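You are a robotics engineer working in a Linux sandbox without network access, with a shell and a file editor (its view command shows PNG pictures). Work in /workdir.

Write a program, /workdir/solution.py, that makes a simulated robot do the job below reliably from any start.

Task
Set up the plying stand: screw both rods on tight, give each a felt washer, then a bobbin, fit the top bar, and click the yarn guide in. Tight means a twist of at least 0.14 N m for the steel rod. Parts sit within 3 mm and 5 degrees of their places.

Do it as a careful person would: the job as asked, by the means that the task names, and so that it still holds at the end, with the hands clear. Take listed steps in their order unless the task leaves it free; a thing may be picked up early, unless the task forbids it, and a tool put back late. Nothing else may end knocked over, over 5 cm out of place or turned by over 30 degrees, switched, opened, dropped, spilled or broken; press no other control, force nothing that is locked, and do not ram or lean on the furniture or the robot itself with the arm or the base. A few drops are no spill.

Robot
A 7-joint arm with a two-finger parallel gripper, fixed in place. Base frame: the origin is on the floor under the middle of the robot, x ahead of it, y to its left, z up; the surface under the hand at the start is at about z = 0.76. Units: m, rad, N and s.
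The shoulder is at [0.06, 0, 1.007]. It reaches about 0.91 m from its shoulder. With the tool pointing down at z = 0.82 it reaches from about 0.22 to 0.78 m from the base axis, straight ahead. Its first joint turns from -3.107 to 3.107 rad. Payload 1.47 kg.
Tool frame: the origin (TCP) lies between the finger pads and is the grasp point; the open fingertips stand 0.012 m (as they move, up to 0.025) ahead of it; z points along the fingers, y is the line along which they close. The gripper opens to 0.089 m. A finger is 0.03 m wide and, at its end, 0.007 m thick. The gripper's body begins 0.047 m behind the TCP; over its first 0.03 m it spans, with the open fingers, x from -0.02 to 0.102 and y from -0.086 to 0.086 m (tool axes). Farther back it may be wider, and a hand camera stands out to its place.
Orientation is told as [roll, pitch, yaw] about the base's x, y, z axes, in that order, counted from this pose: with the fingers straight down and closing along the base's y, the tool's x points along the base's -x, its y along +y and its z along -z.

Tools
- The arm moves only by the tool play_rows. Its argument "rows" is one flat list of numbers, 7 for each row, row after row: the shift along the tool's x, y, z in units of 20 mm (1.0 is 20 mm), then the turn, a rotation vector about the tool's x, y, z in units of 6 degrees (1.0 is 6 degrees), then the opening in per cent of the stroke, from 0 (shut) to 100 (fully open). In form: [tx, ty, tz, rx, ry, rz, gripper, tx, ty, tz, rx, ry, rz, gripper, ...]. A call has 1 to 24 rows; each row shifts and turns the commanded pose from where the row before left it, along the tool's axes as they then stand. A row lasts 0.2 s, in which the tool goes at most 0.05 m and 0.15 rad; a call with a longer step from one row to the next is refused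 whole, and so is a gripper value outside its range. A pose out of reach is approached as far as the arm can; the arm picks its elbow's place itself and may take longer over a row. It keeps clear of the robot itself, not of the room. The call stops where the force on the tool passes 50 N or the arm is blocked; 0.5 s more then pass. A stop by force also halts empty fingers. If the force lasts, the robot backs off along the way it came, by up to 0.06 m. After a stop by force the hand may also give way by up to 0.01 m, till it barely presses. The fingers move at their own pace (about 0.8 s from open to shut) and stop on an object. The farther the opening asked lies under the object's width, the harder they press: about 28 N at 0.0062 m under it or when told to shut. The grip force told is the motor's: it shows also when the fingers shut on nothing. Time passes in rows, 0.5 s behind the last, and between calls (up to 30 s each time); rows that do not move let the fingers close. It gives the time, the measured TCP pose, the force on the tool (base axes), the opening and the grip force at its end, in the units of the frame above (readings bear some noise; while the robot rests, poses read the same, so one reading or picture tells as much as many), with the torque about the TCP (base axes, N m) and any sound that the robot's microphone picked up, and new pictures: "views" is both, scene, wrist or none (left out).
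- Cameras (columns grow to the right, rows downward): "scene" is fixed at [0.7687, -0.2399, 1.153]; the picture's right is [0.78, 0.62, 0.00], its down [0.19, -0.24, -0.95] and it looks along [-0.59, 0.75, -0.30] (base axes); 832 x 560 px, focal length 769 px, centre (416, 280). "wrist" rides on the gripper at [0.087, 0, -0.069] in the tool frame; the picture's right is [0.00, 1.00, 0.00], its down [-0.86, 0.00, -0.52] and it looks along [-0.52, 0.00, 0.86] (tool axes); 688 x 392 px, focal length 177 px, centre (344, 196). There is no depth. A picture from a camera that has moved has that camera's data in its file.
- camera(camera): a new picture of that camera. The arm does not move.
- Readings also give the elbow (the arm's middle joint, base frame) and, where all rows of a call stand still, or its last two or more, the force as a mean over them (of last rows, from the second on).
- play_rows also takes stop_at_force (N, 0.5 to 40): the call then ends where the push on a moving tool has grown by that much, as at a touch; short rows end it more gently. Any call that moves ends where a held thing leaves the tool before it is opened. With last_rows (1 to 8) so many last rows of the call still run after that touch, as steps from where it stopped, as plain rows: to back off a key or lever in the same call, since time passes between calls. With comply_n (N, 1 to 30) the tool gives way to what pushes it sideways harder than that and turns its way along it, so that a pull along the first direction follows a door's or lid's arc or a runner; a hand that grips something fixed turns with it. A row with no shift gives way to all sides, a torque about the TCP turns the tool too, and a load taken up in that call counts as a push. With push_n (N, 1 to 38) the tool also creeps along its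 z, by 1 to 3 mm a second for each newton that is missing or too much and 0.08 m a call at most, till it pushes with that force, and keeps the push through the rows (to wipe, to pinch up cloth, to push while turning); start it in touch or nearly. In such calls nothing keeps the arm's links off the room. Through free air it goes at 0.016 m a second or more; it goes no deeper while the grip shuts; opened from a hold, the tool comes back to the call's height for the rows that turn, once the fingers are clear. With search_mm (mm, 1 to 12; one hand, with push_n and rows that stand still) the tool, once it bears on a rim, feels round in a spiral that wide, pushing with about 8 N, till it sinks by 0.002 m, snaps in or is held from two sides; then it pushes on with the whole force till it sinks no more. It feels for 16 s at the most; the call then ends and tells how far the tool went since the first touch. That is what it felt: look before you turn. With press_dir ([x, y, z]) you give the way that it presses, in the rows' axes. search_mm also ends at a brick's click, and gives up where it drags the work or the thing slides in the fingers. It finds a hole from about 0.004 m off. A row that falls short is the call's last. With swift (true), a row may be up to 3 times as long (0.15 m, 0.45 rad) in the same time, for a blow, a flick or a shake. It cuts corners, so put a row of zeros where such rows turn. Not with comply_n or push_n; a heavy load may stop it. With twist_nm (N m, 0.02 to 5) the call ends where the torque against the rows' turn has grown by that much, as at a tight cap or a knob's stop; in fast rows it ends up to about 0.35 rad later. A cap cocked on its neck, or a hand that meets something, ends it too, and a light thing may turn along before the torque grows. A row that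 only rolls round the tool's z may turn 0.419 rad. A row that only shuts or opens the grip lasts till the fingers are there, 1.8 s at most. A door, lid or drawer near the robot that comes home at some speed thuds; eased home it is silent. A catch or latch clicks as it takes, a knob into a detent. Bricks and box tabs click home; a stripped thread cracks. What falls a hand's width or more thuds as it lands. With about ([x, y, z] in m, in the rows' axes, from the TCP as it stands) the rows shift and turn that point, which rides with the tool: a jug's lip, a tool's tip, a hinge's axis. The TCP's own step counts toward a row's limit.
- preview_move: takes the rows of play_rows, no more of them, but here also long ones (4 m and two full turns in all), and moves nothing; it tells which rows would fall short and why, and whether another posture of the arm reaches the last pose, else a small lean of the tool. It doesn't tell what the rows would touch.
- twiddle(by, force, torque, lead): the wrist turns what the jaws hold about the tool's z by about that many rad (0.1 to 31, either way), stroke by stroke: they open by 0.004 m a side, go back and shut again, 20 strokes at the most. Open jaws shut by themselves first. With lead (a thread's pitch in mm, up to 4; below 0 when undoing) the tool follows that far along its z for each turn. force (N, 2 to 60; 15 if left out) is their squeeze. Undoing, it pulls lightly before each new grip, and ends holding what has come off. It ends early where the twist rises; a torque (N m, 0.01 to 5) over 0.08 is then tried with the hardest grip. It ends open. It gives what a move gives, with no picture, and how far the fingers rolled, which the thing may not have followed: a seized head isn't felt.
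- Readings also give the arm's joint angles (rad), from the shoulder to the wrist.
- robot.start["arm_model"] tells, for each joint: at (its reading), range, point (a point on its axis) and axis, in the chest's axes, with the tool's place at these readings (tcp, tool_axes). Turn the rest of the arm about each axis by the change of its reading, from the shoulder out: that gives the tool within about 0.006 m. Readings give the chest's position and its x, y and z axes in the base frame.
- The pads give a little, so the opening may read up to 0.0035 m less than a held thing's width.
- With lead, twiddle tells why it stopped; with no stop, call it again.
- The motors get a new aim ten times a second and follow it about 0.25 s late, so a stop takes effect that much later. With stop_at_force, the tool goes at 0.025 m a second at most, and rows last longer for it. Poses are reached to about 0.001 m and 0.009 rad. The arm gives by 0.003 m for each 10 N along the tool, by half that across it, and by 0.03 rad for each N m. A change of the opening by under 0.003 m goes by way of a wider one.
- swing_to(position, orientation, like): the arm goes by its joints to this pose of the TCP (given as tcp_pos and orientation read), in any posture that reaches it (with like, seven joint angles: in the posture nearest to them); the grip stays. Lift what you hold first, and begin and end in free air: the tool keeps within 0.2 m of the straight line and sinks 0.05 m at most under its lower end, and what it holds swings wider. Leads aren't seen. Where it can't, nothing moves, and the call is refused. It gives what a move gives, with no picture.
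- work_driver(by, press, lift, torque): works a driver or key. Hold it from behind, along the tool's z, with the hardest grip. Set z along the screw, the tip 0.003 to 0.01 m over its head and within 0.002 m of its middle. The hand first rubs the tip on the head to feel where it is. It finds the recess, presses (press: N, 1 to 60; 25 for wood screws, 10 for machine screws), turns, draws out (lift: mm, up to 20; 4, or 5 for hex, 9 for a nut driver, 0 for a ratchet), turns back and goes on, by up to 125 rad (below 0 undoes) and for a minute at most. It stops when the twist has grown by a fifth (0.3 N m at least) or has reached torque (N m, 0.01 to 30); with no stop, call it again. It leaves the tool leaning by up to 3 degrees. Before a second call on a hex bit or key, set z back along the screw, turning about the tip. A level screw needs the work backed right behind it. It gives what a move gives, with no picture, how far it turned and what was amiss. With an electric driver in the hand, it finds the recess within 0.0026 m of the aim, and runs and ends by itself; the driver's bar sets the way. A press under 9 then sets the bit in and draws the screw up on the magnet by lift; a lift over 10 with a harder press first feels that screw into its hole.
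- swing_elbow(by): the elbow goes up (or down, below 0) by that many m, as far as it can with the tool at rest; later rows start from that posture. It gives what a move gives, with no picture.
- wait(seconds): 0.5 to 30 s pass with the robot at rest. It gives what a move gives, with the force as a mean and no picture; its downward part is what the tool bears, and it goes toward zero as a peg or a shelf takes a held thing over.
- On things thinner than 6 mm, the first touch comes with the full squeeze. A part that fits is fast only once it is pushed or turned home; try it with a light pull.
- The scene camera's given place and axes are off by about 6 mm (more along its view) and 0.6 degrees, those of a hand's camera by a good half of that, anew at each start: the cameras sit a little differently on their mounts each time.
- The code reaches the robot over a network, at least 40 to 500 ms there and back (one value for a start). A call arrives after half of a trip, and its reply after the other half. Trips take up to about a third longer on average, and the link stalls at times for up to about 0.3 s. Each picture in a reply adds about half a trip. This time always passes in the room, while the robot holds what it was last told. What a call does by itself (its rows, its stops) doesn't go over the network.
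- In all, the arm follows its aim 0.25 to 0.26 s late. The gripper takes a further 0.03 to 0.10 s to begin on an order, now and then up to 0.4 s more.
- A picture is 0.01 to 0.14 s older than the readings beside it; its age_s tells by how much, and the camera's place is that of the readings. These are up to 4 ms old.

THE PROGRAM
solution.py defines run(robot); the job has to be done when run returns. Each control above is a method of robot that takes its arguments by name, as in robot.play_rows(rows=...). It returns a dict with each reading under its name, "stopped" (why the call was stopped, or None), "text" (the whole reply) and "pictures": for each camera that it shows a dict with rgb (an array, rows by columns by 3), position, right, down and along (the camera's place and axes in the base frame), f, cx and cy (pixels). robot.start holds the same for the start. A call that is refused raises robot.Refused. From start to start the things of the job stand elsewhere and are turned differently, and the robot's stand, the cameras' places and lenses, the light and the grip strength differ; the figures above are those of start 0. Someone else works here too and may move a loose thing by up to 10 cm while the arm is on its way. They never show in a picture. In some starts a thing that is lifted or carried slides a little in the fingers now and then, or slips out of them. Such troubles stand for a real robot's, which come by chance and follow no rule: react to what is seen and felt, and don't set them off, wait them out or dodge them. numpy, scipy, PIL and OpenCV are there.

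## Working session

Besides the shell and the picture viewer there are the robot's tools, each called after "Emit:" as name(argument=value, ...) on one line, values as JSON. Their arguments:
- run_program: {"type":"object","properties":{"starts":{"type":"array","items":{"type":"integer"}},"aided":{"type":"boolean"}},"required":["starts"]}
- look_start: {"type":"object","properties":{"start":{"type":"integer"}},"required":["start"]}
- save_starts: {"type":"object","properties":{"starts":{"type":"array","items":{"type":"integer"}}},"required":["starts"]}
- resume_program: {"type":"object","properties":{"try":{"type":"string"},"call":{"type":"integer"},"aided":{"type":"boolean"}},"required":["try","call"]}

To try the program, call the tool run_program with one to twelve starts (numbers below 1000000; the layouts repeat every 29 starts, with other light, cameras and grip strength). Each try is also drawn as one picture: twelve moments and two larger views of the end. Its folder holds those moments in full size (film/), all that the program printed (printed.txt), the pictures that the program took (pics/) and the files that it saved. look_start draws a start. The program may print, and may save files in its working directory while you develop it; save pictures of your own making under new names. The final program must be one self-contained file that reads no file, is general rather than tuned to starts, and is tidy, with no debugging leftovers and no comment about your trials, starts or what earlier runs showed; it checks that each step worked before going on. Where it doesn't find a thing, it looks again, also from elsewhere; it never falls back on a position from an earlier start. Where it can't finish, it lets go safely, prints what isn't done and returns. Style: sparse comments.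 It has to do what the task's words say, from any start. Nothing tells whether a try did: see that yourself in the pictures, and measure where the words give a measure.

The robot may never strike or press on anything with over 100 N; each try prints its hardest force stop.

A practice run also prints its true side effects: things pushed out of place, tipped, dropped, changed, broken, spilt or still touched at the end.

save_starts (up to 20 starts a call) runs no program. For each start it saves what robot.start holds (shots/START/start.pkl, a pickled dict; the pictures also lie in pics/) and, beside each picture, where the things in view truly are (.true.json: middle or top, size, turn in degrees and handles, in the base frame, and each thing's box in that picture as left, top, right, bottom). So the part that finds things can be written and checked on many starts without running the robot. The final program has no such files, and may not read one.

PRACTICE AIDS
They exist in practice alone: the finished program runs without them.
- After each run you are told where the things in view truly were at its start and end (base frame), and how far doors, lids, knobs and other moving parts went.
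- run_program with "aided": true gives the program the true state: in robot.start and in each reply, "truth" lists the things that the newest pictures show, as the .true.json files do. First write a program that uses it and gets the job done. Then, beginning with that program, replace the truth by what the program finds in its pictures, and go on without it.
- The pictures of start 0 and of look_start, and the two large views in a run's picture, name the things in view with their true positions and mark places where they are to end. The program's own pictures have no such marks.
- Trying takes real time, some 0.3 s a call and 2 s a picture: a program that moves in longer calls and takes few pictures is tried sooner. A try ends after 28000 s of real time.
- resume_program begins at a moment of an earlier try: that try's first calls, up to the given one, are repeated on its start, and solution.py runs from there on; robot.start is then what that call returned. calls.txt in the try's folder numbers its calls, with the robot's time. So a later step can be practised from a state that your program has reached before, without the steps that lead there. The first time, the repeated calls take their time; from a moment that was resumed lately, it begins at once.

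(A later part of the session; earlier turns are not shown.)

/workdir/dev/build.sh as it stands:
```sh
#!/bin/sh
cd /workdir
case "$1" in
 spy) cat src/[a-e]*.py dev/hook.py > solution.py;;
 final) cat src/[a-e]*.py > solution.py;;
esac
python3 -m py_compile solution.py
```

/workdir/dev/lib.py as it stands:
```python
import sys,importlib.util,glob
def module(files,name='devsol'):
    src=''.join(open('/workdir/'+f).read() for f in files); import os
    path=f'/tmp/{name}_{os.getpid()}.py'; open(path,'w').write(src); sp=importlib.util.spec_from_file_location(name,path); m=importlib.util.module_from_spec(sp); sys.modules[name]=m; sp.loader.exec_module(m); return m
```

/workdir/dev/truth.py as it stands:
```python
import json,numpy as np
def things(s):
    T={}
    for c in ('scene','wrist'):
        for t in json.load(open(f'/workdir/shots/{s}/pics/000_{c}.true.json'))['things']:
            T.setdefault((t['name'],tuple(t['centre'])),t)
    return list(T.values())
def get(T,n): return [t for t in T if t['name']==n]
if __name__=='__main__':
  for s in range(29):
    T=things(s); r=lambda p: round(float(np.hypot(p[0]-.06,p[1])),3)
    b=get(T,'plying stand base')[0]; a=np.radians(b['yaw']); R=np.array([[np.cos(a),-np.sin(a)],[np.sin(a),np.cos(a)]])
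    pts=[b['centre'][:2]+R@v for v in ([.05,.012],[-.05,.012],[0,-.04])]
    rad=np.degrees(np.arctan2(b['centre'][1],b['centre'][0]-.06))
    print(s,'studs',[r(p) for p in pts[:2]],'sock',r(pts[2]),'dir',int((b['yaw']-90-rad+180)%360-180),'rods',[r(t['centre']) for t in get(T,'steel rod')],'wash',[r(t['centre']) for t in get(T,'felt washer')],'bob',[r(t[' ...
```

```bash
cd /workdir; cat src/e1_handling.py
```

```text
@dataclass
class Grasp:
    """How a part is taken: the grip's height on it and its width there, the opening to come
    with, how far the pads reach below the grip, the lift that must be in reach, the hand's
    tilt with the part upright, the part's lean as it is taken, and how much narrower it may read."""
    height: float
    width: float
    opening: float
    depth: float
    lift: float
    tilt: float = 0.0
    lean: float = 0.0
    give: float = 0.004

    @property
    def point(self):
        return pad_point(self.tilt + self.lean, self.width, self.depth)

    @property
    def hold(self):
        return hold_for(self.point, self.tilt, self.height)

    def tilted(self, *degrees, **changes):
        return [replace(self, tilt=tilt, **changes) for tilt in rad(degrees)]

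    def sideways(self, *degrees, **changes):
        return [replace(grasp, lean=-np.sign(grasp.tilt) * np.pi / 2) for grasp in self.tilted(*degrees, **changes)]


SHAFT = Grasp(0.127, 0.010, 0.030, 0.024, 0.10)
FOOT = Grasp(0.013, 0.025, 0.040, 0.0105, 0.10, rad(39))
RING = Grasp(0.0815, 0.021, 0.031, 0.022, 0.07, give=0.019)
GRASPS = {
    "rod": SHAFT.tilted(0, -12, -20, -28, -36),
    "washer": Grasp(0.003, 0.038, 0.052, 0.0075, 0.10).tilted(0, -12, -20, -28, 12, -36, 24, -45, 36),
    "bobbin": Grasp(0.096, 0.058, 0.076, 0.024, 0.12).tilted(0, -12, -20, -28),
    "bar": Grasp(0.009, 0.022, 0.036, 0.0065, 0.10).tilted(0, -10, 10, -20, 20, -30, -36),
    "guide": RING.tilted(10, -10, 20, -20) + RING.tilted(10, -10, 0, -5, 5, -8, depth=0.011),
}
SIDES = {
    "rod": [Grasp(height, 0.010, 0.024, 0.0075, 0.07) for height in (0.075, 0.1, 0.055, 0.034, 0.122)],
    "bobbin": [Grasp(height, 0.049, 0.070, 0.018, 0.07) for height in (0.065, 0.035)],
    "guide": [Grasp(height, 0.018, 0.030, 0.0075, 0.07) for height in (0.055, 0.035, 0.022)],
}
RIGHTING_GRASPS = {
    "rod": SIDES["rod"][0].sideways(-55, 50, -68, 62, -80) + SIDES["rod"][1].sideways(-55, 50, -68, 62, -80, -87),
    "bobbin": SIDES["bobbin"][0].sideways(-55, 50, -68, -80),
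    "guide": SIDES["guide"][0].sideways(-55, 50, -68, -80) + SIDES["guide"][1].sideways(-55, 50, -68),
}
HEADINGS = rad(np.arange(-175, 180, 5))
PITCH = 0.00125
TURN = 2 * np.pi
TIGHT = 0.14
HOVER = 0.035

# Ways across: how far out they may run, and by what angle they step aside at the ends.
DETOURS = [(0.9, 0), (0.62, 0), (0.54, 0), (0.46, 0), (0.58, 0.12), (0.58, -0.12), (0.58, 0.22), (0.58, -0.22)]
# Rounds of viewpoints: degrees aside of the work's bearing, distance out, degrees of turn.
VIEWPOINTS = [[(-12, 0.5, 70), (0, 0.47, 0), (12, 0.5, -70)],
              [(32, 0.52, 0), (0, 0.58, 0), (-32, 0.52, 0)],
              [(-22, 0.38, 0), (22, 0.38, 0), (0, 0.5, 130)]]


def grasps_for(part):
    if part.lying:
        return RIGHTING_GRASPS[part.kind]
    return [grasp if part.holder else replace(grasp, depth=min(grasp.depth, grasp.height - 0.0005))
            for grasp in GRASPS[part.kind]]


class Handling:
    """Looking, carrying, taking and inserting, for any of the parts."""

    def __init__(self, robot):
        self.arm = Arm(robot)
        self.scene = Scene(robot, self.arm)
        self.side = work_bearing(robot.start)
        self.grasp = self.source = None
        self.failed = []

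    def survey(self, parts, first=0):
        """Looks over the table, from ever other places, till these parts are accounted for."""
        arm, scene = self.arm, self.scene
        for viewpoints in np.roll(VIEWPOINTS, -first, axis=0):
            views = []
            for aside, radius, turn in viewpoints:
                pose = lookout(self.side + rad(aside), radius, rad(turn))
                if scene.held or apply(arm.tool, hand_points(arm.gap))[:, 2].min() < ROD_TOP + 0.06:
                    self.travel(pose)
                if not scene.held:
                    arm.swing(pose)
                views.append(scene.snap())
            parts = scene.account(views, lookout(self.side, 0.55), parts)
            if not parts:
                return
        raise Lost(f"the {parts[0].kind} is nowhere to be seen")

    def sites(self):
        """Where the base is and where the parts came from; they mark out the work's room."""
        scene = self.scene
        return np.array([scene.base.local[:2, 3], *[scene.spot(part.home, 0)[:2] for part in scene.parts if part.home]])

    def beyond(self):
        """The far side of the table as an obstacle: other things stand there."""
        outward = spin(self.side)[:, 0]
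        far = np.max(self.sites() @ outward)
        return block((far + 0.35) * outward, TABLE + 0.1, half=(0.3, 1), yaw=self.side)

    def merit(self, poses, grasp, lift, without=()):
        """Above zero where the hand has room and reach, 1 where it has plenty of both."""
        room = self.arm.kinematics.room
        reach = np.minimum(room(poses) - 0.05, room(raised(poses, lift)))
        blocks = self.scene.blocks(without)
        if grasp.lean and np.abs(poses[:, 5]).min() > 0.5:
            blocks.append(self.beyond())
        space = clearance(poses, hand_points(grasp.opening), blocks) - 0.002
        return np.minimum(np.tanh(reach / 0.3), np.tanh(space / 0.01))

    def highest(self, pose, level):
        """The pose raised towards level, as far as the arm reaches."""
        ladder = np.linspace(pose, raised(pose, max(0, level - pose[2])), 24)
        return ladder[max(0, np.cumprod(self.arm.kinematics.room(raised(ladder, 0.008)) > 0.03).sum() - 1)]

    def travel(self, goal, opening=None):
        """Goes to the goal over the top of everything, or round it where reach demands that."""
        arm, held = self.arm, self.scene.held
        points = hand_points(max(arm.gap, opening or 0))
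        if held:
            points = np.vstack([points, apply(held.local, held.shell())])
        level = ROD_TOP + HOVER - (points @ axes_of([arm.pose, goal]).transpose(0, 2, 1))[..., 2].min()
        tops = np.array([self.highest(arm.pose, level), self.highest(goal, level)])
        best, route, blocks = 0.003, None, self.scene.blocks()
        for limit, aside in DETOURS:
            steps = swung(tops, aside * (tops[:, 2] < level - 0.01))
            vias = swung(steps, 0, limit)
            vias[:, 2] = np.maximum(vias[:, 2], level)
            if limit < 0.8:
                vias[:, 4:] = arm.pose[4:] * bool(held)
            keys = [tops[0], steps[0], *vias, steps[1], tops[1]]
            path = between(keys, step=0.015)
            if arm.kinematics.room(path)[1:].min(initial=1) > 0:
                space = clearance(path, points, blocks, 0.025).min()
                if space > best + 0.001:
                    best, route = space, keys
                if space > 0.02:
                    break
        if route is None:
            raise Trouble("no free way for the hand")
        clear = arm.play(between([arm.pose, *route[:3]]))
        arm.opening = opening or arm.opening
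        if not (clear and arm.play(between([arm.pose, *route[3:], goal]))):
            self.check_hold()
            raise Trouble("the arm was stopped on its way")
        arm.raise_elbow()
        arm.settle(goal)

    def descend(self, point, goal, force=4):
        """Lowers a tool-frame point onto the goal, easing off sideways rubs; gives the height left."""
        arm = self.arm
        for _ in range(12):
            before = arm.at(point)
            way = np.clip(goal - before, (-0.001, -0.001, -1), (0.001, 0.001, 0))
            if arm.shift(way, step=0.005, stop_at_force=force) or arm.clicked or before[2] - arm.at(point)[2] < 0.001:
                break
        return arm.at(point)[2] - goal[2]

    def pick_options(self, part, grasp):
        """The poses in which the part could be taken so, and their merits."""
        frame = self.scene.frame(part)
        point = apply(frame, grasp.height * UP)
        headings, rolls = bearing(point) + HEADINGS, 0.0
        if part.kind == "bar":
            headings, rolls = yaw_of(frame) + rad([[0], [180]]), rad([0, -6, 6, -12, 12])
        if part.kind == "guide" or part.lying:
            headings = yaw_of(frame) + rad([-90, 90])
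        poses = pose_for(point, grasp.point, headings, grasp.tilt + lean_of(frame, headings), rolls).reshape(-1, 6)
        slant = np.abs(axes_of(poses)[:, :, 1] @ frame[:3, 2])
        merits = self.merit(poses, grasp, grasp.lift, (part, *self.scene.under(point))) - 2 * slant
        if part.holder is None and part.kind not in ("bobbin", "bar"):
            merits += 0.15
        for pose in self.failed:
            merits[np.all(np.abs(wrap(poses - pose)) < (0.012, 0.012, 0.012, 0.5, 0.05, 0.05), axis=1)] /= 2
        return poses, merits

    def ease(self, part, grasp):
        return self.pick_options(part, grasp)[1].max()

    def choose_grasp(self, part, placing, grasps):
        """The grasp that serves best both for taking the part and for placing it."""
        best, choice = 0, None
        for rank, grasp in enumerate(grasps):
            merit = min(0.95 ** rank, 0.95 ** rank * self.ease(part, grasp)) if 0.95 ** rank > best else 0
            if merit > best and (merit := min(merit, 0.95 ** rank * placing(grasp))) > best:
                best, choice = merit, grasp
        if choice is None:
            raise Trouble(f"no way to take the {part.kind} to its place")
        return choice

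    def reach_round(self, part, grasp, pose):
        """Brings the open fingers down on both sides of the part, by sight."""
        arm, scene = self.arm, self.scene
        yaw = yaw_of(scene.frame(part))

        def spot():
            return apply(scene.frame(part), grasp.height * UP)

        self.travel(raised(pose, min(grasp.lift, part.height - grasp.height + grasp.depth + 0.025)), grasp.opening)
        scene.look()
        if scene.misses(scene.root(part) if part.kind == "rod" else part):
            raise Trouble(f"the {part.kind} is not where it was")
        heading = pose[3] + wrap(yaw_of(scene.frame(part)) - yaw)
        arm.settle(pose_for(np.r_[spot()[:2], arm.at(grasp.point)[2]], grasp.point, heading, pose[5], pose[4]))
        if self.descend(grasp.point, spot(), 3) > 0.004:
            raise Trouble(f"the hand met something near the {part.kind}")
        scene.look()
        error = spot() - arm.at(grasp.point)
        if np.linalg.norm(error) > 0.006:
            raise Trouble(f"the {part.kind} is not between the fingers")
        if np.linalg.norm(error) > 0.001:
            arm.shift(error, stop_at_force=5)

    def shut(self, part):
        self.arm.grip(0)
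        if not self.grips():
            raise Trouble(f"the fingers missed the {part.kind}")

    def grips(self):
        return self.grasp.width - self.grasp.give < self.arm.gap < self.grasp.width + 0.003

    def pick(self, part, placing, grasps=None):
        self.grasp = self.choose_grasp(part, placing, grasps or grasps_for(part))
        poses, merits = self.pick_options(part, self.grasp)
        self.failed.append(poses[merits.argmax()])
        self.reach_round(part, self.grasp, self.failed[-1])
        self.shut(part)
        self.source, self.failed, self.arm.sounds = (self.arm.pose, self.scene.frame(part), part.holder), [], ""
        self.scene.take(part, self.grasp.height)
        self.arm.shift(0.03 * UP, step=0.008)
        self.check_hold()
        self.scene.look()
        self.scene.shake(0.7)

    def check_hold(self):
        if self.scene.held and not self.grips():
            raise Trouble(f"the {self.scene.held.kind} slipped out of the fingers")

    def place_poses(self, hold, seat, height, turns=None, rolls=0.0):
        """Poses that put a held part's underside at height over a seat, turned so against its holder."""
        point = self.scene.spot(seat, height)
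        headings = bearing(point) + HEADINGS if turns is None else yaw_of(self.scene.frame(seat.holder)) + turns
        return holding(hold, point, headings, rolls)

    def present(self, seat, turn, roll=0.0):
        """Holds the part just over the entry to its seat, aligned by sight."""
        arm, scene = self.arm, self.scene
        part = scene.held

        def over(gap):
            return self.place_poses(part.local, seat, seat.entry + gap, turn, roll)[0]

        goal = over(HOVER)
        if np.linalg.norm(goal[:2] - arm.pose[:2]) > 0.015 or np.abs(wrap(goal - arm.pose)[3:]).max() > 0.1:
            self.travel(self.highest(over(0.015), goal[2]))
        if arm.pose[2] > over(0.011)[2]:
            self.check_hold()
            scene.look()
            arm.settle(np.r_[over(0)[:2], arm.pose[2], over(0)[3:]])
            if self.descend(part.local[:3, 3], scene.spot(seat, seat.entry + 0.008), 3) > 0.002:
                scene.feel(seat.entry)
        arm.shift(max(0, over(0.008)[2] - arm.pose[2]) * UP, step=0.01)
        self.check_hold()
        scene.look()
        if seat.holder and scene.misses(seat.holder):
            self.survey([seat.holder])
            raise Trouble(f"the {seat.holder.kind} is not where it was")
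        arm.settle(over(0.003))

    def lower(self, seat, end, force=4):
        """Lowers the held part into a seat, down to end or till it bears; gives the height it got to."""
        scene = self.scene
        height = end + self.descend(scene.held.local[:3, 3], scene.spot(seat, end), force)
        self.check_hold()
        if height > seat.entry - 0.002:
            scene.feel(seat.entry)
        if seat.holder:
            scene.jog(seat.holder, 0.7)
        scene.shake(0.4)
        return height

    def insert(self, seat, end, turn, roll=0.0):
        """Threads the held part into a seat down to end, trying around where it catches."""
        offsets = [(0, 0)] * 2 + [spin(angle) @ (0.0011, 0) for angle in rad([0, 180, 60, 240, 120, 300])]
        deep = end + np.clip((seat.entry - end) / 2, 0.0035, 0.012)
        for attempt, offset in enumerate(offsets):
            aim = replace(seat, at=np.add(seat.at, offset))
            self.present(aim, turn, roll)
            height = self.lower(aim, end)
            if height > deep and attempt in (3, 7):
                self.arm.press(6)
                height = self.lower(aim, end)
            if height < deep or self.arm.clicked:
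                return
            if seat.entry - 0.008 < height < seat.entry - 0.002:
                self.scene.feel(seat.entry)
        raise Trouble(f"the {self.scene.held.kind} does not go on")

    def fit(self, part, seat, end, options):
        """Takes the part and inserts it in the best of the poses that options gives; gives its turn."""
        if part.holder is not HAND:
            self.pick(part, lambda grasp: options(grasp, grasp.hold)[1].max())
        poses, merits = options(self.grasp, part.local)
        if merits.max() < -0.1:
            self.put_back()
            raise Trouble(f"the {part.kind} has to be taken anew")
        upright = axes_of(poses[merits.argmax()]) @ part.local[:3, :3]
        heading, roll, _ = Rotation.from_matrix(upright).as_euler("ZXY")
        turn = heading - yaw_of(self.scene.frame(seat.holder))
        self.insert(seat, end if abs(roll) < 0.06 else seat.entry - 0.007, turn, roll)
        return turn

    def release(self, seat, yaw=0.0):
        self.arm.grip(self.grasp.opening)
        self.scene.seat(self.scene.held, seat, yaw)

    def lay_out(self, part, wanted):
        """Moves a fallen part to where there is room to take it with one of the wanted grasps."""
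        middles = [(a + b) / 2 for a, b in combinations_with_replacement(self.sites(), 2)]
        frames = np.array([part.resting(*spot, TABLE, yaw, True) for yaw in HEADINGS[::6]
                           for spot in 0.04 * np.unique(np.round(np.divide(middles, 0.04)), axis=0)])
        tops = np.arctan2(frames[:, 1, 2], frames[:, 0, 2])

        def options(grasp):
            poses = pose_for((frames @ (0, 0, grasp.height, 1))[:, :3], grasp.point,
                             tops + np.pi * (grasp.tilt > 0), grasp.tilt + grasp.lean)
            space = clearance(poses, apply(grasp.hold, part.shell()), self.scene.blocks((part,)))
            return poses, np.minimum(self.merit(poses, grasp, grasp.lift, (part,)), space / 0.02 - 0.5)

        good = np.max([options(grasp)[1] for grasp in wanted], axis=0)
        grasps = [grasp for tilts in ((-90, 90), (-70, 70, -110, 110), (-52, 52, -128, 128))
                  for side in SIDES[part.kind] for grasp in side.sideways(*tilts)]
        self.pick(part, lambda grasp: np.minimum(good, options(grasp)[1]).max(), grasps)
        poses, merits = options(self.grasp)
        best = np.minimum(good, merits).argmax()
        self.source = poses[best], frames[best], None
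        self.let_go()

    def stand_up(self, part):
        """Sets a part that has fallen over back upright, where it came from."""
        def options(grasp, hold):
            poses = self.place_poses(hold, part.home, part.home.height)
            return poses, self.merit(poses, grasp, 0.07, (part,))

        grasps = [grasp for grasp in RIGHTING_GRASPS[part.kind] if options(grasp, grasp.hold)[1].max() > 0.05]
        if part.lying and grasps and max(self.ease(part, grasp) for grasp in grasps) < 0.05:
            self.lay_out(part, grasps[:3])
        self.release(part.home, self.fit(part, part.home, part.home.height - 0.002, options) + np.pi / 2)

    def recover(self, part, failures):
        """Takes stock of the table. A part that is still held stays in the hand for a second try."""
        arm, scene = self.arm, self.scene
        if part is scene.held and not self.grips():
            if arm.gap > 0.002:
                scene.slide(0.03)
                self.let_go()
            part.holder = part.local = None
        if failures % 3 == 2:
            self.put_back()
        if not scene.held:
            self.let_go()
            stray = part.holder is not scene.base and part not in scene.bodies()
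            self.survey(scene.bodies() + [part] * stray, failures // 2)

    def put_back(self):
        """Returns what the hand holds, by sight if it came from the board."""
        part, board = self.scene.held, self.scene.board
        if part and self.source[2] is board:
            self.insert(part.home, part.home.height - 0.002, self.source[0][3] - yaw_of(board.local))
            self.release(part.home, wrap(yaw_of(self.source[1]) - yaw_of(board.local)))
        self.let_go()

    def let_go(self):
        """Sets down what the hand holds where it was taken, and opens the fingers."""
        arm, scene = self.arm, self.scene
        if scene.held:
            pose, frame, _ = self.source
            self.travel(raised(pose, 0.04))
            self.descend(np.zeros(3), pose[:3], 3)
            scene.stand(scene.held, frame)
        if not arm.opening:
            arm.grip(self.grasp.opening)

    def withdraw(self):
        self.travel(lookout(self.side))
```

```bash
cd /workdir; cat src/e2_job.py; cat dev/hook.py; cat dev/x_drop2.py; ls dev runs
```

```text
class Job(Handling):
    """The steps of setting up the stand."""

    def __init__(self, robot):
        super().__init__(robot)
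        self.turned = {}

    def arc(self, poses, grasp, lift, without, limit):
        """The longest run of these headings that the hand can sweep clockwise, from its start."""
        runs, count = ndimage.label((self.merit(poses, grasp, lift, without) > 0.25) & (np.abs(HEADINGS) < limit))
        return max((poses[runs == run][::-1] for run in range(1, count + 1)), key=len, default=poses[:0])

    def shaft_arc(self, rod, hold):
        arc = self.arc(self.place_poses(hold, rod.goal, BASE_TOP + 0.005), SHAFT, 0.03, (rod,), 2.5)
        return arc if len(arc) and self.arm.kinematics.room(raised(self.door(arc), 0.07)) > 0.03 else arc[:0]

    def foot_arc(self, rod):
        return self.arc(self.place_poses(FOOT.hold, rod.goal, BASE_TOP), FOOT, FOOT.lift, (rod, self.scene.base), 2.9)

    @staticmethod
    def door(arc):
        """The pose of the arc in which the hand rises most easily."""
        return arc[np.abs(swivel(arc)).argmin()]

    def sweep(self, grip, angle, sink=0.0, **options):
        """Turns the hand clockwise about the vertical through grip; gives the angle it went."""
        arm = self.arm
        start, wrist = arm.pose, arm.reply["joint angles"][6]
        upright = np.abs(start[4:]).max() < 0.02
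        share = np.linspace(0, 1, 2 + int(abs(angle) / (0.13 if not upright else 0.4 if arm.opening else 0.26)))
        path = pose_for(arm.at(grip) - np.outer(share, sink * UP), grip, start[3] - angle * share, start[5], start[4])
        path[:, 4:] *= not upright
        arm.play(path, **options)
        turned = start[3] - arm.pose[3]
        return turned + TURN * np.round((arm.reply["joint angles"][6] - wrist - turned) / TURN)

    def start_thread(self, rod):
        """Sets the held rod on its stud and turns it till a light pull no longer lifts it."""
        arm, scene = self.arm, self.scene
        for attempt in range(4):
            arc = self.shaft_arc(rod, rod.local)
            if len(arc) < 10:
                raise Trouble("no room to turn the rod")
            for _ in range(2):
                self.present(rod.goal, arc[0, 3] - yaw_of(scene.base.local))
                if abs(self.lower(rod.goal, BASE_TOP - 0.015, 3) - STUD_TOP + 0.001) < 0.003:
                    break
                scene.feel(STUD_TOP)
            if attempt > 1:
                arm.press(8)
            grip = apply(rod.local, SHAFT.height * UP)
            turned = self.sweep(grip, swivel(arc[0]) - swivel(arc[-1]), push_n=3, press_dir=arm.down)
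            self.check_hold()
            if self.holds_fast():
                return turned
        raise Trouble("the rod's thread does not take")

    def holds_fast(self):
        """Whether a light pull fails to lift the held rod."""
        arm, start = self.arm, self.arm.pose[2]
        for _ in range(8):
            if not arm.shift(0.003 * UP, step=0.001, stop_at_force=7) or arm.reply["ft_force"][2] < -4.5:
                self.check_hold()
                return True
            if arm.pose[2] > start + 0.003:
                break
        return False

    def run_down(self, rod):
        """Spins the rod down by its shaft, stroke by stroke, till it bottoms."""
        arm = self.arm
        options = [(self.shaft_arc(rod, grasp.hold), grasp) for grasp in GRASPS["rod"]]
        arc, grasp = max(options, key=lambda option: len(option[0]) * (1 if option[1].tilt else 2))
        if len(arc) < 10:
            raise Trouble("no room to turn the rod")
        self.grasp, door, angle = grasp, self.door(arc), swivel(arc[0]) - swivel(arc[-1])
        if np.linalg.norm(arm.pose[:3] - door[:3]) > 0.05:
            self.reach_round(rod, grasp, door)
        elif abs(door[5] - arm.pose[5]) > 0.05:
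            self.sweep(grasp.point, swivel(arm.pose) - swivel(door))
            arm.play(between([arm.pose, door]))
        while self.turned[rod] < 9 * TURN:
            self.sweep(grasp.point, swivel(arm.pose) - swivel(arc[0]))
            arm.settle(arc[0])
            self.shut(rod)
            self.turned[rod] += self.sweep(grasp.point, angle, PITCH * angle / TURN, twist_nm=0.06)
            if arm.reply["stopped"] and self.turned[rod] > 5 * TURN:
                self.turned[rod] = np.inf
            arm.grip(grasp.opening)
        self.scene.jog(self.scene.base, 1)
        if arm.kinematics.room(raised(arm.pose, 0.07)) < 0.03:
            self.sweep(grasp.point, swivel(arm.pose) - swivel(door))

    def tighten(self, rod):
        """Twists the rod tight by its foot, where the fingers have leverage."""
        arm, scene = self.arm, self.scene
        arc = self.foot_arc(rod)
        if len(arc) < 3:
            raise Trouble("no room to reach the rod's foot")
        arc = arc[max(0, (len(arc) - 10) // 2):][:10]
        self.grasp, best, firm = FOOT, 0, 0
        self.reach_round(rod, FOOT, arc[0])
        start, point = arm.pose, arm.at(FOOT.point)
        for _ in range(10):
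            self.shut(rod)
            for _ in arc[1:]:
                self.sweep(FOOT.point, rad(5))
                twists = [arm.twist(point)]
                while np.mean(twists) > 0.9 * TIGHT and len(twists) < 5:
                    arm.rest()
                    twists.append(arm.twist(point))
                best, firm = max(best, np.mean(twists)), firm + (np.mean(twists) > 1.15 * TIGHT)
                if best > 1.3 * TIGHT or firm == 2:
                    break
            arm.grip(FOOT.opening)
            scene.jog(scene.base, 1)
            if best > 1.3 * TIGHT or firm == 2:
                return
            self.sweep(FOOT.point, wrap(arm.pose[3] - start[3]))
            arm.settle(start)
        if best < TIGHT:
            self.turned[rod] = 5 * TURN
            raise Trouble("the rod does not get tight")

    def fit_rod(self, rod):
        if rod not in self.turned:
            if rod.holder is not HAND:
                self.pick(rod, lambda grasp: min(1, len(self.shaft_arc(rod, grasp.hold)) / 24))
            self.turned[rod] = self.start_thread(rod)
            self.release(replace(rod.goal, height=BASE_TOP))
        if self.turned[rod] < 9 * TURN:
            self.run_down(rod)
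        self.tighten(rod)

    def check_seat(self, part):
        """Looks at the part just let go; gives how far it stands over its seat."""
        scene = self.scene
        scene.loosen(part, (0, 0, 3), (1.5, 1.5, 0))
        scene.look()
        if not scene.sees(part):
            part.holder = part.local = None
            raise Trouble(f"the {part.kind} is not in its place")
        proud = scene.frame(part)[2, 3] - part.goal.height
        scene.seat(part, part.goal)
        return proud

    def fit_round(self, part, end):
        """Threads a washer or a bobbin onto a rod; end is its height where the fingers let go."""
        rods = [rod for rod in self.scene.of_kind("rod") if rod.goal.at == part.goal.at]

        def options(grasp, hold):
            poses = self.place_poses(hold, part.goal, end)
            return poses, self.merit(poses, grasp, ROD_TOP + 0.02 - end, (part, *rods))

        if part.holder is not self.scene.base:
            self.fit(part, part.goal, end, options)
            self.release(part.goal)
        return self.check_seat(part)

    def fit_washer(self, washer):
        self.fit_round(washer, ROD_TOP - 0.06)

    def fit_bobbin(self, bobbin):
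        if self.fit_round(bobbin, bobbin.goal.height - 0.002) > 0.003:
            raise Trouble("the bobbin does not sit down")

    def fit_bar(self, bar):
        def options(grasp, hold):
            rolls = rad([0, -3, 3, -6, 6, -9, 9])
            poses = self.place_poses(hold, bar.goal, ROD_SHOULDER, rad([[0], [180]]), rolls)
            return poses, self.merit(poses, grasp, 0.04, (bar,)) * 0.1 ** np.tile(np.abs(rolls) / 0.15, 2)

        self.fit(bar, bar.goal, ROD_SHOULDER - 0.002, options)
        self.release(bar.goal)
        if self.check_seat(bar) > 0.0025:
            raise Trouble("the bar does not sit down")

    def fit_guide(self, guide):
        arm, seat = self.arm, guide.goal

        def options(grasp, hold):
            poses = self.place_poses(hold, seat, seat.height, rad([-90, 90]))
            return poses, np.tanh(3 * self.merit(poses, grasp, 0.07, (guide,)))

        if guide.holder is seat.holder and arm.clicked:
            return
        self.fit(guide, seat, seat.height - 0.002, options)
        if not arm.clicked:
            arm.press(12)
        if not arm.clicked:
            self.scene.slide(0)
            raise Trouble("the guide does not click")
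        self.release(seat)

    def plan(self):
        """Gives each part its goal, and lists what is to be done: a name, the step and its part."""
        scene, base = self.scene, self.scene.base
        rods, washers, bobbins, (bar,), (guide,) = map(scene.of_kind, ("rod", "washer", "bobbin", "bar", "guide"))
        for part in (*bobbins, bar):
            part.home = Seat(None, part.local[:2, 3], TABLE, TABLE)
        for rod, stud in zip(rods, STUDS):
            rod.goal = Seat(base, stud, STUD_TOP, STUD_TOP)
        studs = [rod.goal for rod in sorted(rods, key=lambda rod: len(self.foot_arc(rod)))]
        rods.sort(key=lambda rod: np.linalg.norm(scene.frame(rod)[:2, 3] - SHOULDER))
        for stud, rod, washer, bobbin in zip(studs, rods, washers, bobbins):
            rod.goal = stud
            washer.goal = Seat(base, stud.at, FOOT_TOP, ROD_TOP)
            bobbin.goal = Seat(base, stud.at, FOOT_TOP + 0.006, ROD_TOP)
        bar.goal = Seat(base, np.mean(STUDS, axis=0), ROD_SHOULDER, ROD_TOP)
        guide.goal = Seat(base, SOCKET, BASE_TOP - 0.014, BASE_TOP)
        return [*[("a rod", self.fit_rod, rod) for rod in rods],
                *[("a felt washer", self.fit_washer, washer) for washer in washers],
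                *[("a bobbin", self.fit_bobbin, bobbin) for bobbin in bobbins],
                ("the top bar", self.fit_bar, bar), ("the yarn guide", self.fit_guide, guide)]

    def attempt(self, step, part):
        if part.lying or part.holder is HAND and self.grasp.lean:
            self.stand_up(part)
        step(part)


def run(robot):
    job = Job(robot)
    left = [("the whole stand",)]
    try:
        job.survey(job.scene.parts[:5])
        left, failures = job.plan(), 0
        while left and failures < 9:
            name, step, part = left[0]
            try:
                if failures:
                    job.recover(part, failures)
                job.attempt(step, part)
                left, failures = left[1:], 0
            except (Trouble, robot.Refused) as trouble:
                print(f"Trouble with {name}: {trouble}.")
                failures += 1
    except Exception as error:
        print(f"Giving up: {error}.")
    for ending in (job.put_back, job.let_go, job.withdraw):
        try:
            ending()
        except Exception as error:
            print(f"Trouble in leaving the work: {error}.")
    print("Not done: " + ", ".join(name for name, *_ in left) if left else "The plying stand is set up.")


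import pickle as _pickle, traceback as _tb, sys as _sys, time as _time
_NAMES = dict(base='plying stand base', rod='steel rod', washer='felt washer', bobbin='plying bobbin', bar='top bar', guide='yarn guide', board='parts board')
class _Spy:
    def __init__(s, robot):
        s.r, s.log, s.start, s.Refused, s.job, s.n, s.truth = robot, [], robot.start, robot.Refused, None, 0, None
        s.lines = open('trace.txt', 'w'); s.note('start', {}, robot.start)
    def dump(s):
        sc = s.job.scene; ix = lambda h: h if h is None or h is HAND else sc.parts.index(h)
        return sc.mount, sc.spread.astype('f4'), [(ix(q.holder), q.local, q.askew) for q in sc.parts]
    def note(s, name, kw, d):
        stack = [f.name for f in _tb.extract_stack()[:-2] if f.name not in ('run', '_run', '<module>', 'call', 'play', 'wrapped', 'look2', 'snap') and 'solution' in f.filename]
        e = {k: v for k, v in d.items() if k != 'pictures'}; e.update(call=name, n=s.n, stack=stack, kw={k: v for k, v in kw.items() if k != 'rows'})
        if s.job: e['pose'] = s.job.arm.pose; e['gap'] = s.job.arm.gap; e['opening'] = s.job.arm.opening
        for cam, p in (d.get('pictures') or {}).items():
            p = dict(p); p['png'] = cv2.imencode('.png', p.pop('rgb'))[1]; e['picture' if cam == 'wrist' and name == 'camera' else cam] = p
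            if s.job: e['state'] = s.dump()
            s.truth = d.get('truth')
        s.log.append(e)
        if 'tcp_pos' in d:
            known = ('time', 'tcp_pos', 'orientation', 'ft_', 'finger_gap', 'gripper_force', 'joint', 'elbow', 'chest', 'mean f')
            extra = [l[:70] for l in d['text'].split('\n') if l and not l.startswith(known)]
            print(s.n, '>'.join(stack[-3:]), 't%.0f' % d['time'], d['tcp_pos'], d['orientation'], 'F', d['ft_force'], d['ft_torque'][2], 'gap', d['finger_gap'], 'q', d['joint angles'][2], d['joint angles'][3], d['joint angles'][6], *extra, file=s.lines, flush=True)
        else: print(s.n, '>'.join(stack[-3:]), name, file=s.lines, flush=True)
        s.n += 1
    def __getattr__(s, name):
        def call(**kw):
            try: d = getattr(s.r, name)(**kw)
            except s.r.Refused as e:
                print(s.n, 'REFUSED', name, e, file=s.lines, flush=True); s.n += 1; raise
            s.note(name, kw, d); return d
        return call
_run, _init, _print, _look = run, Job.__init__, print, Scene.look
def _one_thread():
    import ctypes
    cv2.setNumThreads(1)
        lib = ctypes.CDLL(path)
        for n in ('scipy_openblas_set_num_threads64_', 'scipy_openblas_set_num_threads', 'openblas_set_num_threads64_', 'openblas_set_num_threads'):
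            if hasattr(lib, n): getattr(lib, n)(1)
def run(robot):
    _one_thread(); t0, c0 = _time.time(), _time.process_time()
    spy = _Spy(robot)
    def init(self, r): _init(self, r); spy.job = self
    def say(*a, **k):
        if 'file' in k: return _print(*a, **k)
        _print('   ##', *a, file=spy.lines, flush=True)
        if not str(a[0]).startswith('  '): _print(*a)
    def look2(sc):
        before = sc.held.local if sc.held else None
        try: _look(sc)
        finally:
            spy.log[-1]['after'] = spy.dump(); out = []
            for p in sc.placed():
                c = apply(sc.frame(p), (0, 0, dict(base=.019, board=.015).get(p.kind, p.height/2)))
                if p is sc.held or p is sc.base and np.linalg.norm(c-sc.arm.pose[:3]) < .25 or np.linalg.norm((c-sc.arm.pose[:3])[:2]) < .03:
                    ts = [t for t in spy.truth or [] if t['name'] == _NAMES[p.kind]]
                    out += [p.kind+'H'*(p is sc.held), '%.2f' % sc.trial([sc.view], [p])[0]]
                    if ts: out.append(str((1000*min((c-t['centre'] for t in ts), key=np.linalg.norm)).round(1)))
                    if p is sc.held: out.append('moved %s' % (1000*(p.local-before)[:3, 3]).round(1))
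            say('  ', *out)
    Job.__init__ = init; Scene.look = look2; globals()['print'] = say
    try: _run(spy)
    except Exception: say(_tb.format_exc()[-900:])
    finally: say('  wall %.0f cpu %.0f' % (_time.time()-t0, _time.process_time()-c0)); _pickle.dump(spy.log, open('log.pkl', 'wb'))

def _run(robot):
    job = Job(robot); sc, arm = job.scene, job.arm
    job.survey(sc.parts[:5]); steps = job.plan()
    rng = np.random.default_rng(int(abs(job.side)*1e6)); armed = []
    play = arm.play
    def p2(path, **o):
        if armed and sc.held and len(path) > 4 and _sys._getframe(1).f_code.co_name == 'travel' and np.linalg.norm((path[-1]-path[0])[:2]) > .05:
            armed.clear(); k = int(rng.integers(len(path)//3+1, len(path)))
            ax = axes_of(path); back = ax[:-1].transpose(0, 2, 1); k = int(rng.integers(1, max(2, len(path)-2)))
            rows = np.column_stack([np.einsum("nij,nj->ni", back, np.diff(path[:, :3], axis=0))/.02, Rotation.from_matrix(back@ax[1:]).as_rotvec()/rad(6), (arm.gap+.012)/.00089*(np.arange(1, len(path)) >= k)])
            for a in range(0, len(rows), 24): arm.read(robot.play_rows(rows=rows[a:a+24].ravel().tolist()))
            arm.rest(); arm.grip(0); return True
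        return play(path, **o)
    arm.play = p2
    job.tighten = job.run_down = lambda rod: None
    for i in (7, 0, 2, 4):
        name, step, part = steps[i]; armed.append(1)
        if i in (2, 4) and steps[0][2].holder is not sc.base: step = lambda part: (job.pick(part, lambda g: 1), job.present(part.goal, job.side-yaw_of(sc.base.local)), job.let_go())
        try:
            for k in range(6):
                try:
                    job.attempt(step, part); print(name, 'done'); break
                except (Trouble, robot.Refused) as e:
                    print(name, e)
                    if 'no way' in str(e): break
                    job.recover(part)
                    if part.local is not None and not part.holder: print('found', 'lying'*int(part.lying), 'askew'*part.askew, apply(part.local, part.height/2*UP).round(3))
        except Trouble as e: print('lost', e)
        job.let_go()
    job.withdraw()
dev:
basemoves.py
build.sh
calib.py
data.py
det1.py
dropcache.py
dropcache0.pkl
dropcache1.pkl
dropeval.py
drops.pkl
dropset.py
dropshow.py
e1.py
e2.py
e3.py
e4.py
e5.py
e6.py
e7.py
ed.py
fake.py
feas.py
feas2.py
feas3.py
feas4.py
feas5.py
g1.py
gyaw.py
held.py
heldeval.py
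heldset.py
hook.py
last.sh
lay.py
lib.py
looks.py
m0.py
m1.py
m2.py
margins.py
moves.py
ov.py
plan_all.py
q3.py
rect.py
replay1.py
rl.py
sil.py
slides.py
tight.py
tile.py
tr.py
truth.py
truthscene.py
x_drop.py
x_drop2.py

runs:
002_start1
004_start0
005_start0
006_start0
007_start0
008_start0
009_start0
010_start0
011_start0
011_start1
011_start11
011_start15
011_start19
011_start21
011_start25
011_start26
011_start28
011_start3
011_start4
011_start6
012_start1
012_start14
012_start2
012_start20
012_start5
012_start7
013_start0
013_start11
013_start13
013_start14
013_start15
013_start18
013_start2
013_start21
013_start22
013_start25
013_start27
013_start8
014_start0
014_start11
014_start27
015_start11
015_start2
015_start21
015_start22
015_start26
015_start6
016_start11
016_start26
016_start30
016_start32
016_start33
016_start34
016_start36
016_start37
016_start38
016_start39
016_start41
016_start42
017_start58
017_start59
017_start62
017_start63
017_start65
017_start67
017_start72
017_start73
017_start77
017_start78
018_start87
018_start88
018_start89
018_start91
018_start92
018_start94
018_start95
018_start96
019_start87
019_start88
019_start89
019_start91
019_start92
019_start94
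020_start131
020_start132
020_start133
020_start134
020_start135
020_start136
020_start137
020_start138
020_start139
020_start140
020_start141
020_start143
021_start132
022_start132
023_start132
023_start143
023_start145
023_start146
023_start147
023_start148
023_start149
023_start150
023_start151
023_start152
023_start153
023_start154
```

```bash
cd /workdir; export OMP_NUM_THREADS=1; dev/build.sh spy; cat dev/fake.py | head -70; (time python3 dev/fake.py $(seq 0 14) > /tmp/f0.txt 2>&1) 2>&1 | grep real & (python3 dev/fake.py $(seq 15 28) > /tmp/f1.txt 2>&1); wait; cut -c1-200 /tmp/f0.txt /tmp/f1.txt | tail -70
```

```text
"""Kinematic stand-in for the robot: checks the planning offline (no physics, no pictures)."""
import sys,pickle,numpy as np,os,time,glob
sys.path[:0]=['/workdir/dev']
from truth import things
from lib import module
from scipy.spatial.transform import Rotation as Rot
m=module(sorted(f[9:] for f in glob.glob('/workdir/src/[a-e]*.py')))
NAMES=dict(base='plying stand base',bobbin='plying bobbin', bar='top bar', board='parts board')
def account(sc,views,around,parts):
    T=sc.robot.T
    for p in parts:
        if p.local is None and p.kind in NAMES:
            t=[t for t in T if t['name']==NAMES[p.kind]][sc.of_kind(p.kind).index(p)]; sc.stand(p,m.placement(*t['centre'][:2],.76,np.radians(t['yaw'])))
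    return []
m.Scene.account=account; m.Scene.snap=m.Scene.look=lambda s:setattr(s,'view',1); m.Scene.sees=lambda s,p:True; m.Scene.misses=lambda s,p:False; m.Scene.feel=lambda *a:None
class Fake:
    class Refused(Exception): pass
    def __init__(s,n):
        s.start=pickle.load(open(f'/workdir/shots/{n}/start.pkl','rb')); s.T=[t for t in things(n) if 'yaw' in t]
        if not any(t['name']=='parts board' for t in s.T):
            w=[t for t in s.T if t['name']=='felt washer']; s.T.append(dict(w[0],name='parts board',centre=list(np.mean([t['centre'] for t in w],0)),foot_top_z=[.76,.79]))
        s.p=np.array(s.start['tcp_pos']); s.R=np.diag([-1.,1,-1]); s.gap=.089; s.K=m.Kinematics(s.start); s.time=0
    def reply(s,stopped=None,**k):
        pose=np.r_[s.p,Rot.from_matrix(s.R@m.FLIP).as_euler('ZXY')]; q,ok=s.K.solve(pose[None])
        return dict(tcp_pos=s.p.copy(),orientation=Rot.from_matrix(s.R@np.diag([-1.,1,-1])).as_euler('xyz'),finger_gap=s.gap,stopped=stopped,text='',ft_torque=[0,0,.25],ft_force=[0,0,0],**{'joint angles':list(q[0])},**k)
    def play_rows(s,rows,**k):
        import traceback; st=[f.name for f in traceback.extract_stack()]; P=[]
        for r in np.reshape(rows,(-1,7)):
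            assert np.linalg.norm(r[:3])<=2.5 and (np.linalg.norm(r[3:6])*np.radians(6)<=.15 or np.hypot(r[3],r[4])<1e-6),(r,st)
            s.p=s.p+s.R@r[:3]*.02; s.R=s.R@Rot.from_rotvec(r[3:6]*np.radians(6)).as_matrix(); P.append(np.r_[s.p,Rot.from_matrix(s.R@m.FLIP).as_euler('ZXY')]); s.time+=.2
        s.time+=.8; room=s.K.room(np.array(P)).min()
        if room<0: m.print('short %.2f %s'%(room,st[-6:-2]))
        if r[6]>0: s.gap=r[6]*.00089
        elif s.gap>0 and 'grip' in st: s.gap=s.job.grasp.width
        stop=k.get('stop_at_force')==7 or 'twist_nm' in k
        if k.get('stop_at_force')==7: s.p[2]-=.005
        if 'stop_at_force' in k and 'start_thread' in st and 'lower' in st: s.p[2]+=.023
        return s.reply('x' if stop else None,heard='snap'*('fit_guide' in st and 'lower' in st))
    def swing_to(s,position,orientation,like):
        assert isinstance(like,list)
        s.p=np.array(position); s.R=Rot.from_euler('xyz',orientation).as_matrix()@np.diag([-1.,1,-1]); s.time+=1; return s.reply()
    def swing_elbow(s,by): return s.reply()
    def wait(s,seconds): s.time+=1; return s.reply()
_init=m.Job.__init__
def init(self,r): _init(self,r); r.job=self
m.Job.__init__=init
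if __name__=='__main__':
  for n in map(int,sys.argv[1:]):
    t0=time.time(); f=Fake(n); out=[]
    ct=m.Handling.choose_grasp
    def choose(self,part,*a):
        g=ct(self,part,*a); out.append('%s%d%s'%(part.kind[:3],round(np.degrees(g.tilt)),'s'*(g.depth==.011)+'m'*(g.depth==.022))); return g
    m.Handling.choose_grasp=choose; m.print=lambda *a: out.append(a[0].replace('The plying stand is set up.','OK').replace('Trouble with ','!'))
    m.run(f); m.Handling.choose_grasp=ct
    print(n,'side %.0f'%np.degrees(f.job.side),' '.join(out)[:300],'sim %.0f cpu %.0f'%(f.time,time.time()-t0),flush=True)
real	4m13.612s
0 side 42 rod0 rod-12 was0 was0 bob-12 bob-20 bar0 gui10m OK sim 445 cpu 17
1 side 41 rod0 rod0 was0 was0 bob0 bob0 bar0 gui10m OK sim 415 cpu 18
2 side 49 rod0 rod0 was0 was0 bob-20 bob-12 bar0 gui-10m OK sim 445 cpu 19
3 side 53 rod-20 rod-12 was-20 was0 bob-20 bob0 bar-30 gui10m OK sim 540 cpu 22
4 side 37 rod0 rod-12 was0 was0 bob0 bob-12 bar0 gui10m OK sim 446 cpu 15
5 side 55 rod0 rod0 was0 was0 bob-12 bob0 bar10 gui10m OK sim 427 cpu 16
6 side 46 rod-12 rod-20 was0 was0 bob-12 bob-12 bar0 gui-5s OK sim 476 cpu 18
7 side 41 rod0 rod0 was0 was0 bob0 bob0 bar0 gui10m OK sim 442 cpu 16
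8 side 45 rod0 rod0 was-12 was-12 bob-12 bob0 bar0 gui-10m OK sim 454 cpu 17
9 side 40 rod0 rod0 was0 was0 bob0 bob-12 bar0 gui10m OK sim 446 cpu 17
10 side 47 rod-20 rod-20 was-12 was0 bob-12 bob0 bar-10 gui10m OK sim 466 cpu 16
11 side 41 rod-20 rod-28 was-12 was-12 bob-20 bob-20 bar-10 gui-10m OK sim 585 cpu 18
12 side 44 rod-12 rod-12 was0 was0 bob-12 bob-12 bar0 gui10m OK sim 455 cpu 14
13 side 52 rod-12 rod-12 was-12 was0 bob-12 bob0 bar-30 gui10m OK sim 441 cpu 16
14 side 39 rod0 rod0 was0 was0 bob0 bob0 bar-10 gui10m OK sim 435 cpu 14
15 side 50 rod0 rod0 was0 was-12 bob-12 bob-12 bar0 gui-10m OK sim 466 cpu 19
16 side 42 rod-12 rod-12 was0 was0 bob-12 bob0 bar-10 gui10m OK sim 466 cpu 18
17 side 36 rod-12 rod-12 was0 was0 bob0 bob0 bar-10 gui10m OK sim 458 cpu 17
18 side 53 rod-12 rod-12 was-12 was0 bob-12 bob-28 bar-10 gui10m OK sim 461 cpu 20
19 side 38 rod0 rod0 was0 was0 bob-12 bob0 bar0 gui10m OK sim 441 cpu 16
20 side 43 rod0 rod0 was0 was0 bob0 bob0 bar0 gui10m OK sim 445 cpu 14
21 side 32 rod-20 rod-28 was-20 was-12 bob-20 bob-12 bar-10 gui10m OK sim 539 cpu 19
22 side 47 rod0 rod0 was0 was0 bob0 bob-12 bar0 gui10m OK sim 470 cpu 15
23 side 39 rod0 rod-12 was0 was0 bob0 bob0 bar0 gui10m OK sim 464 cpu 17
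24 side 36 rod0 rod0 was0 was0 bob0 bob0 bar0 gui10m OK sim 446 cpu 15
25 side 48 rod-12 rod-12 was0 was0 bob-20 bob0 bar-20 gui10m OK sim 467 cpu 17
26 side 45 rod-12 rod-12 was-12 was-12 bob-20 bob-12 bar0 gui-10s OK sim 585 cpu 19
27 side 41 rod-12 rod-12 was-12 was0 bob-20 bob0 bar0 gui10m OK sim 545 cpu 14
28 side 51 rod0 rod-12 was0 was0 bob0 bob-12 bar0 gui10m OK sim 458 cpu 14
```

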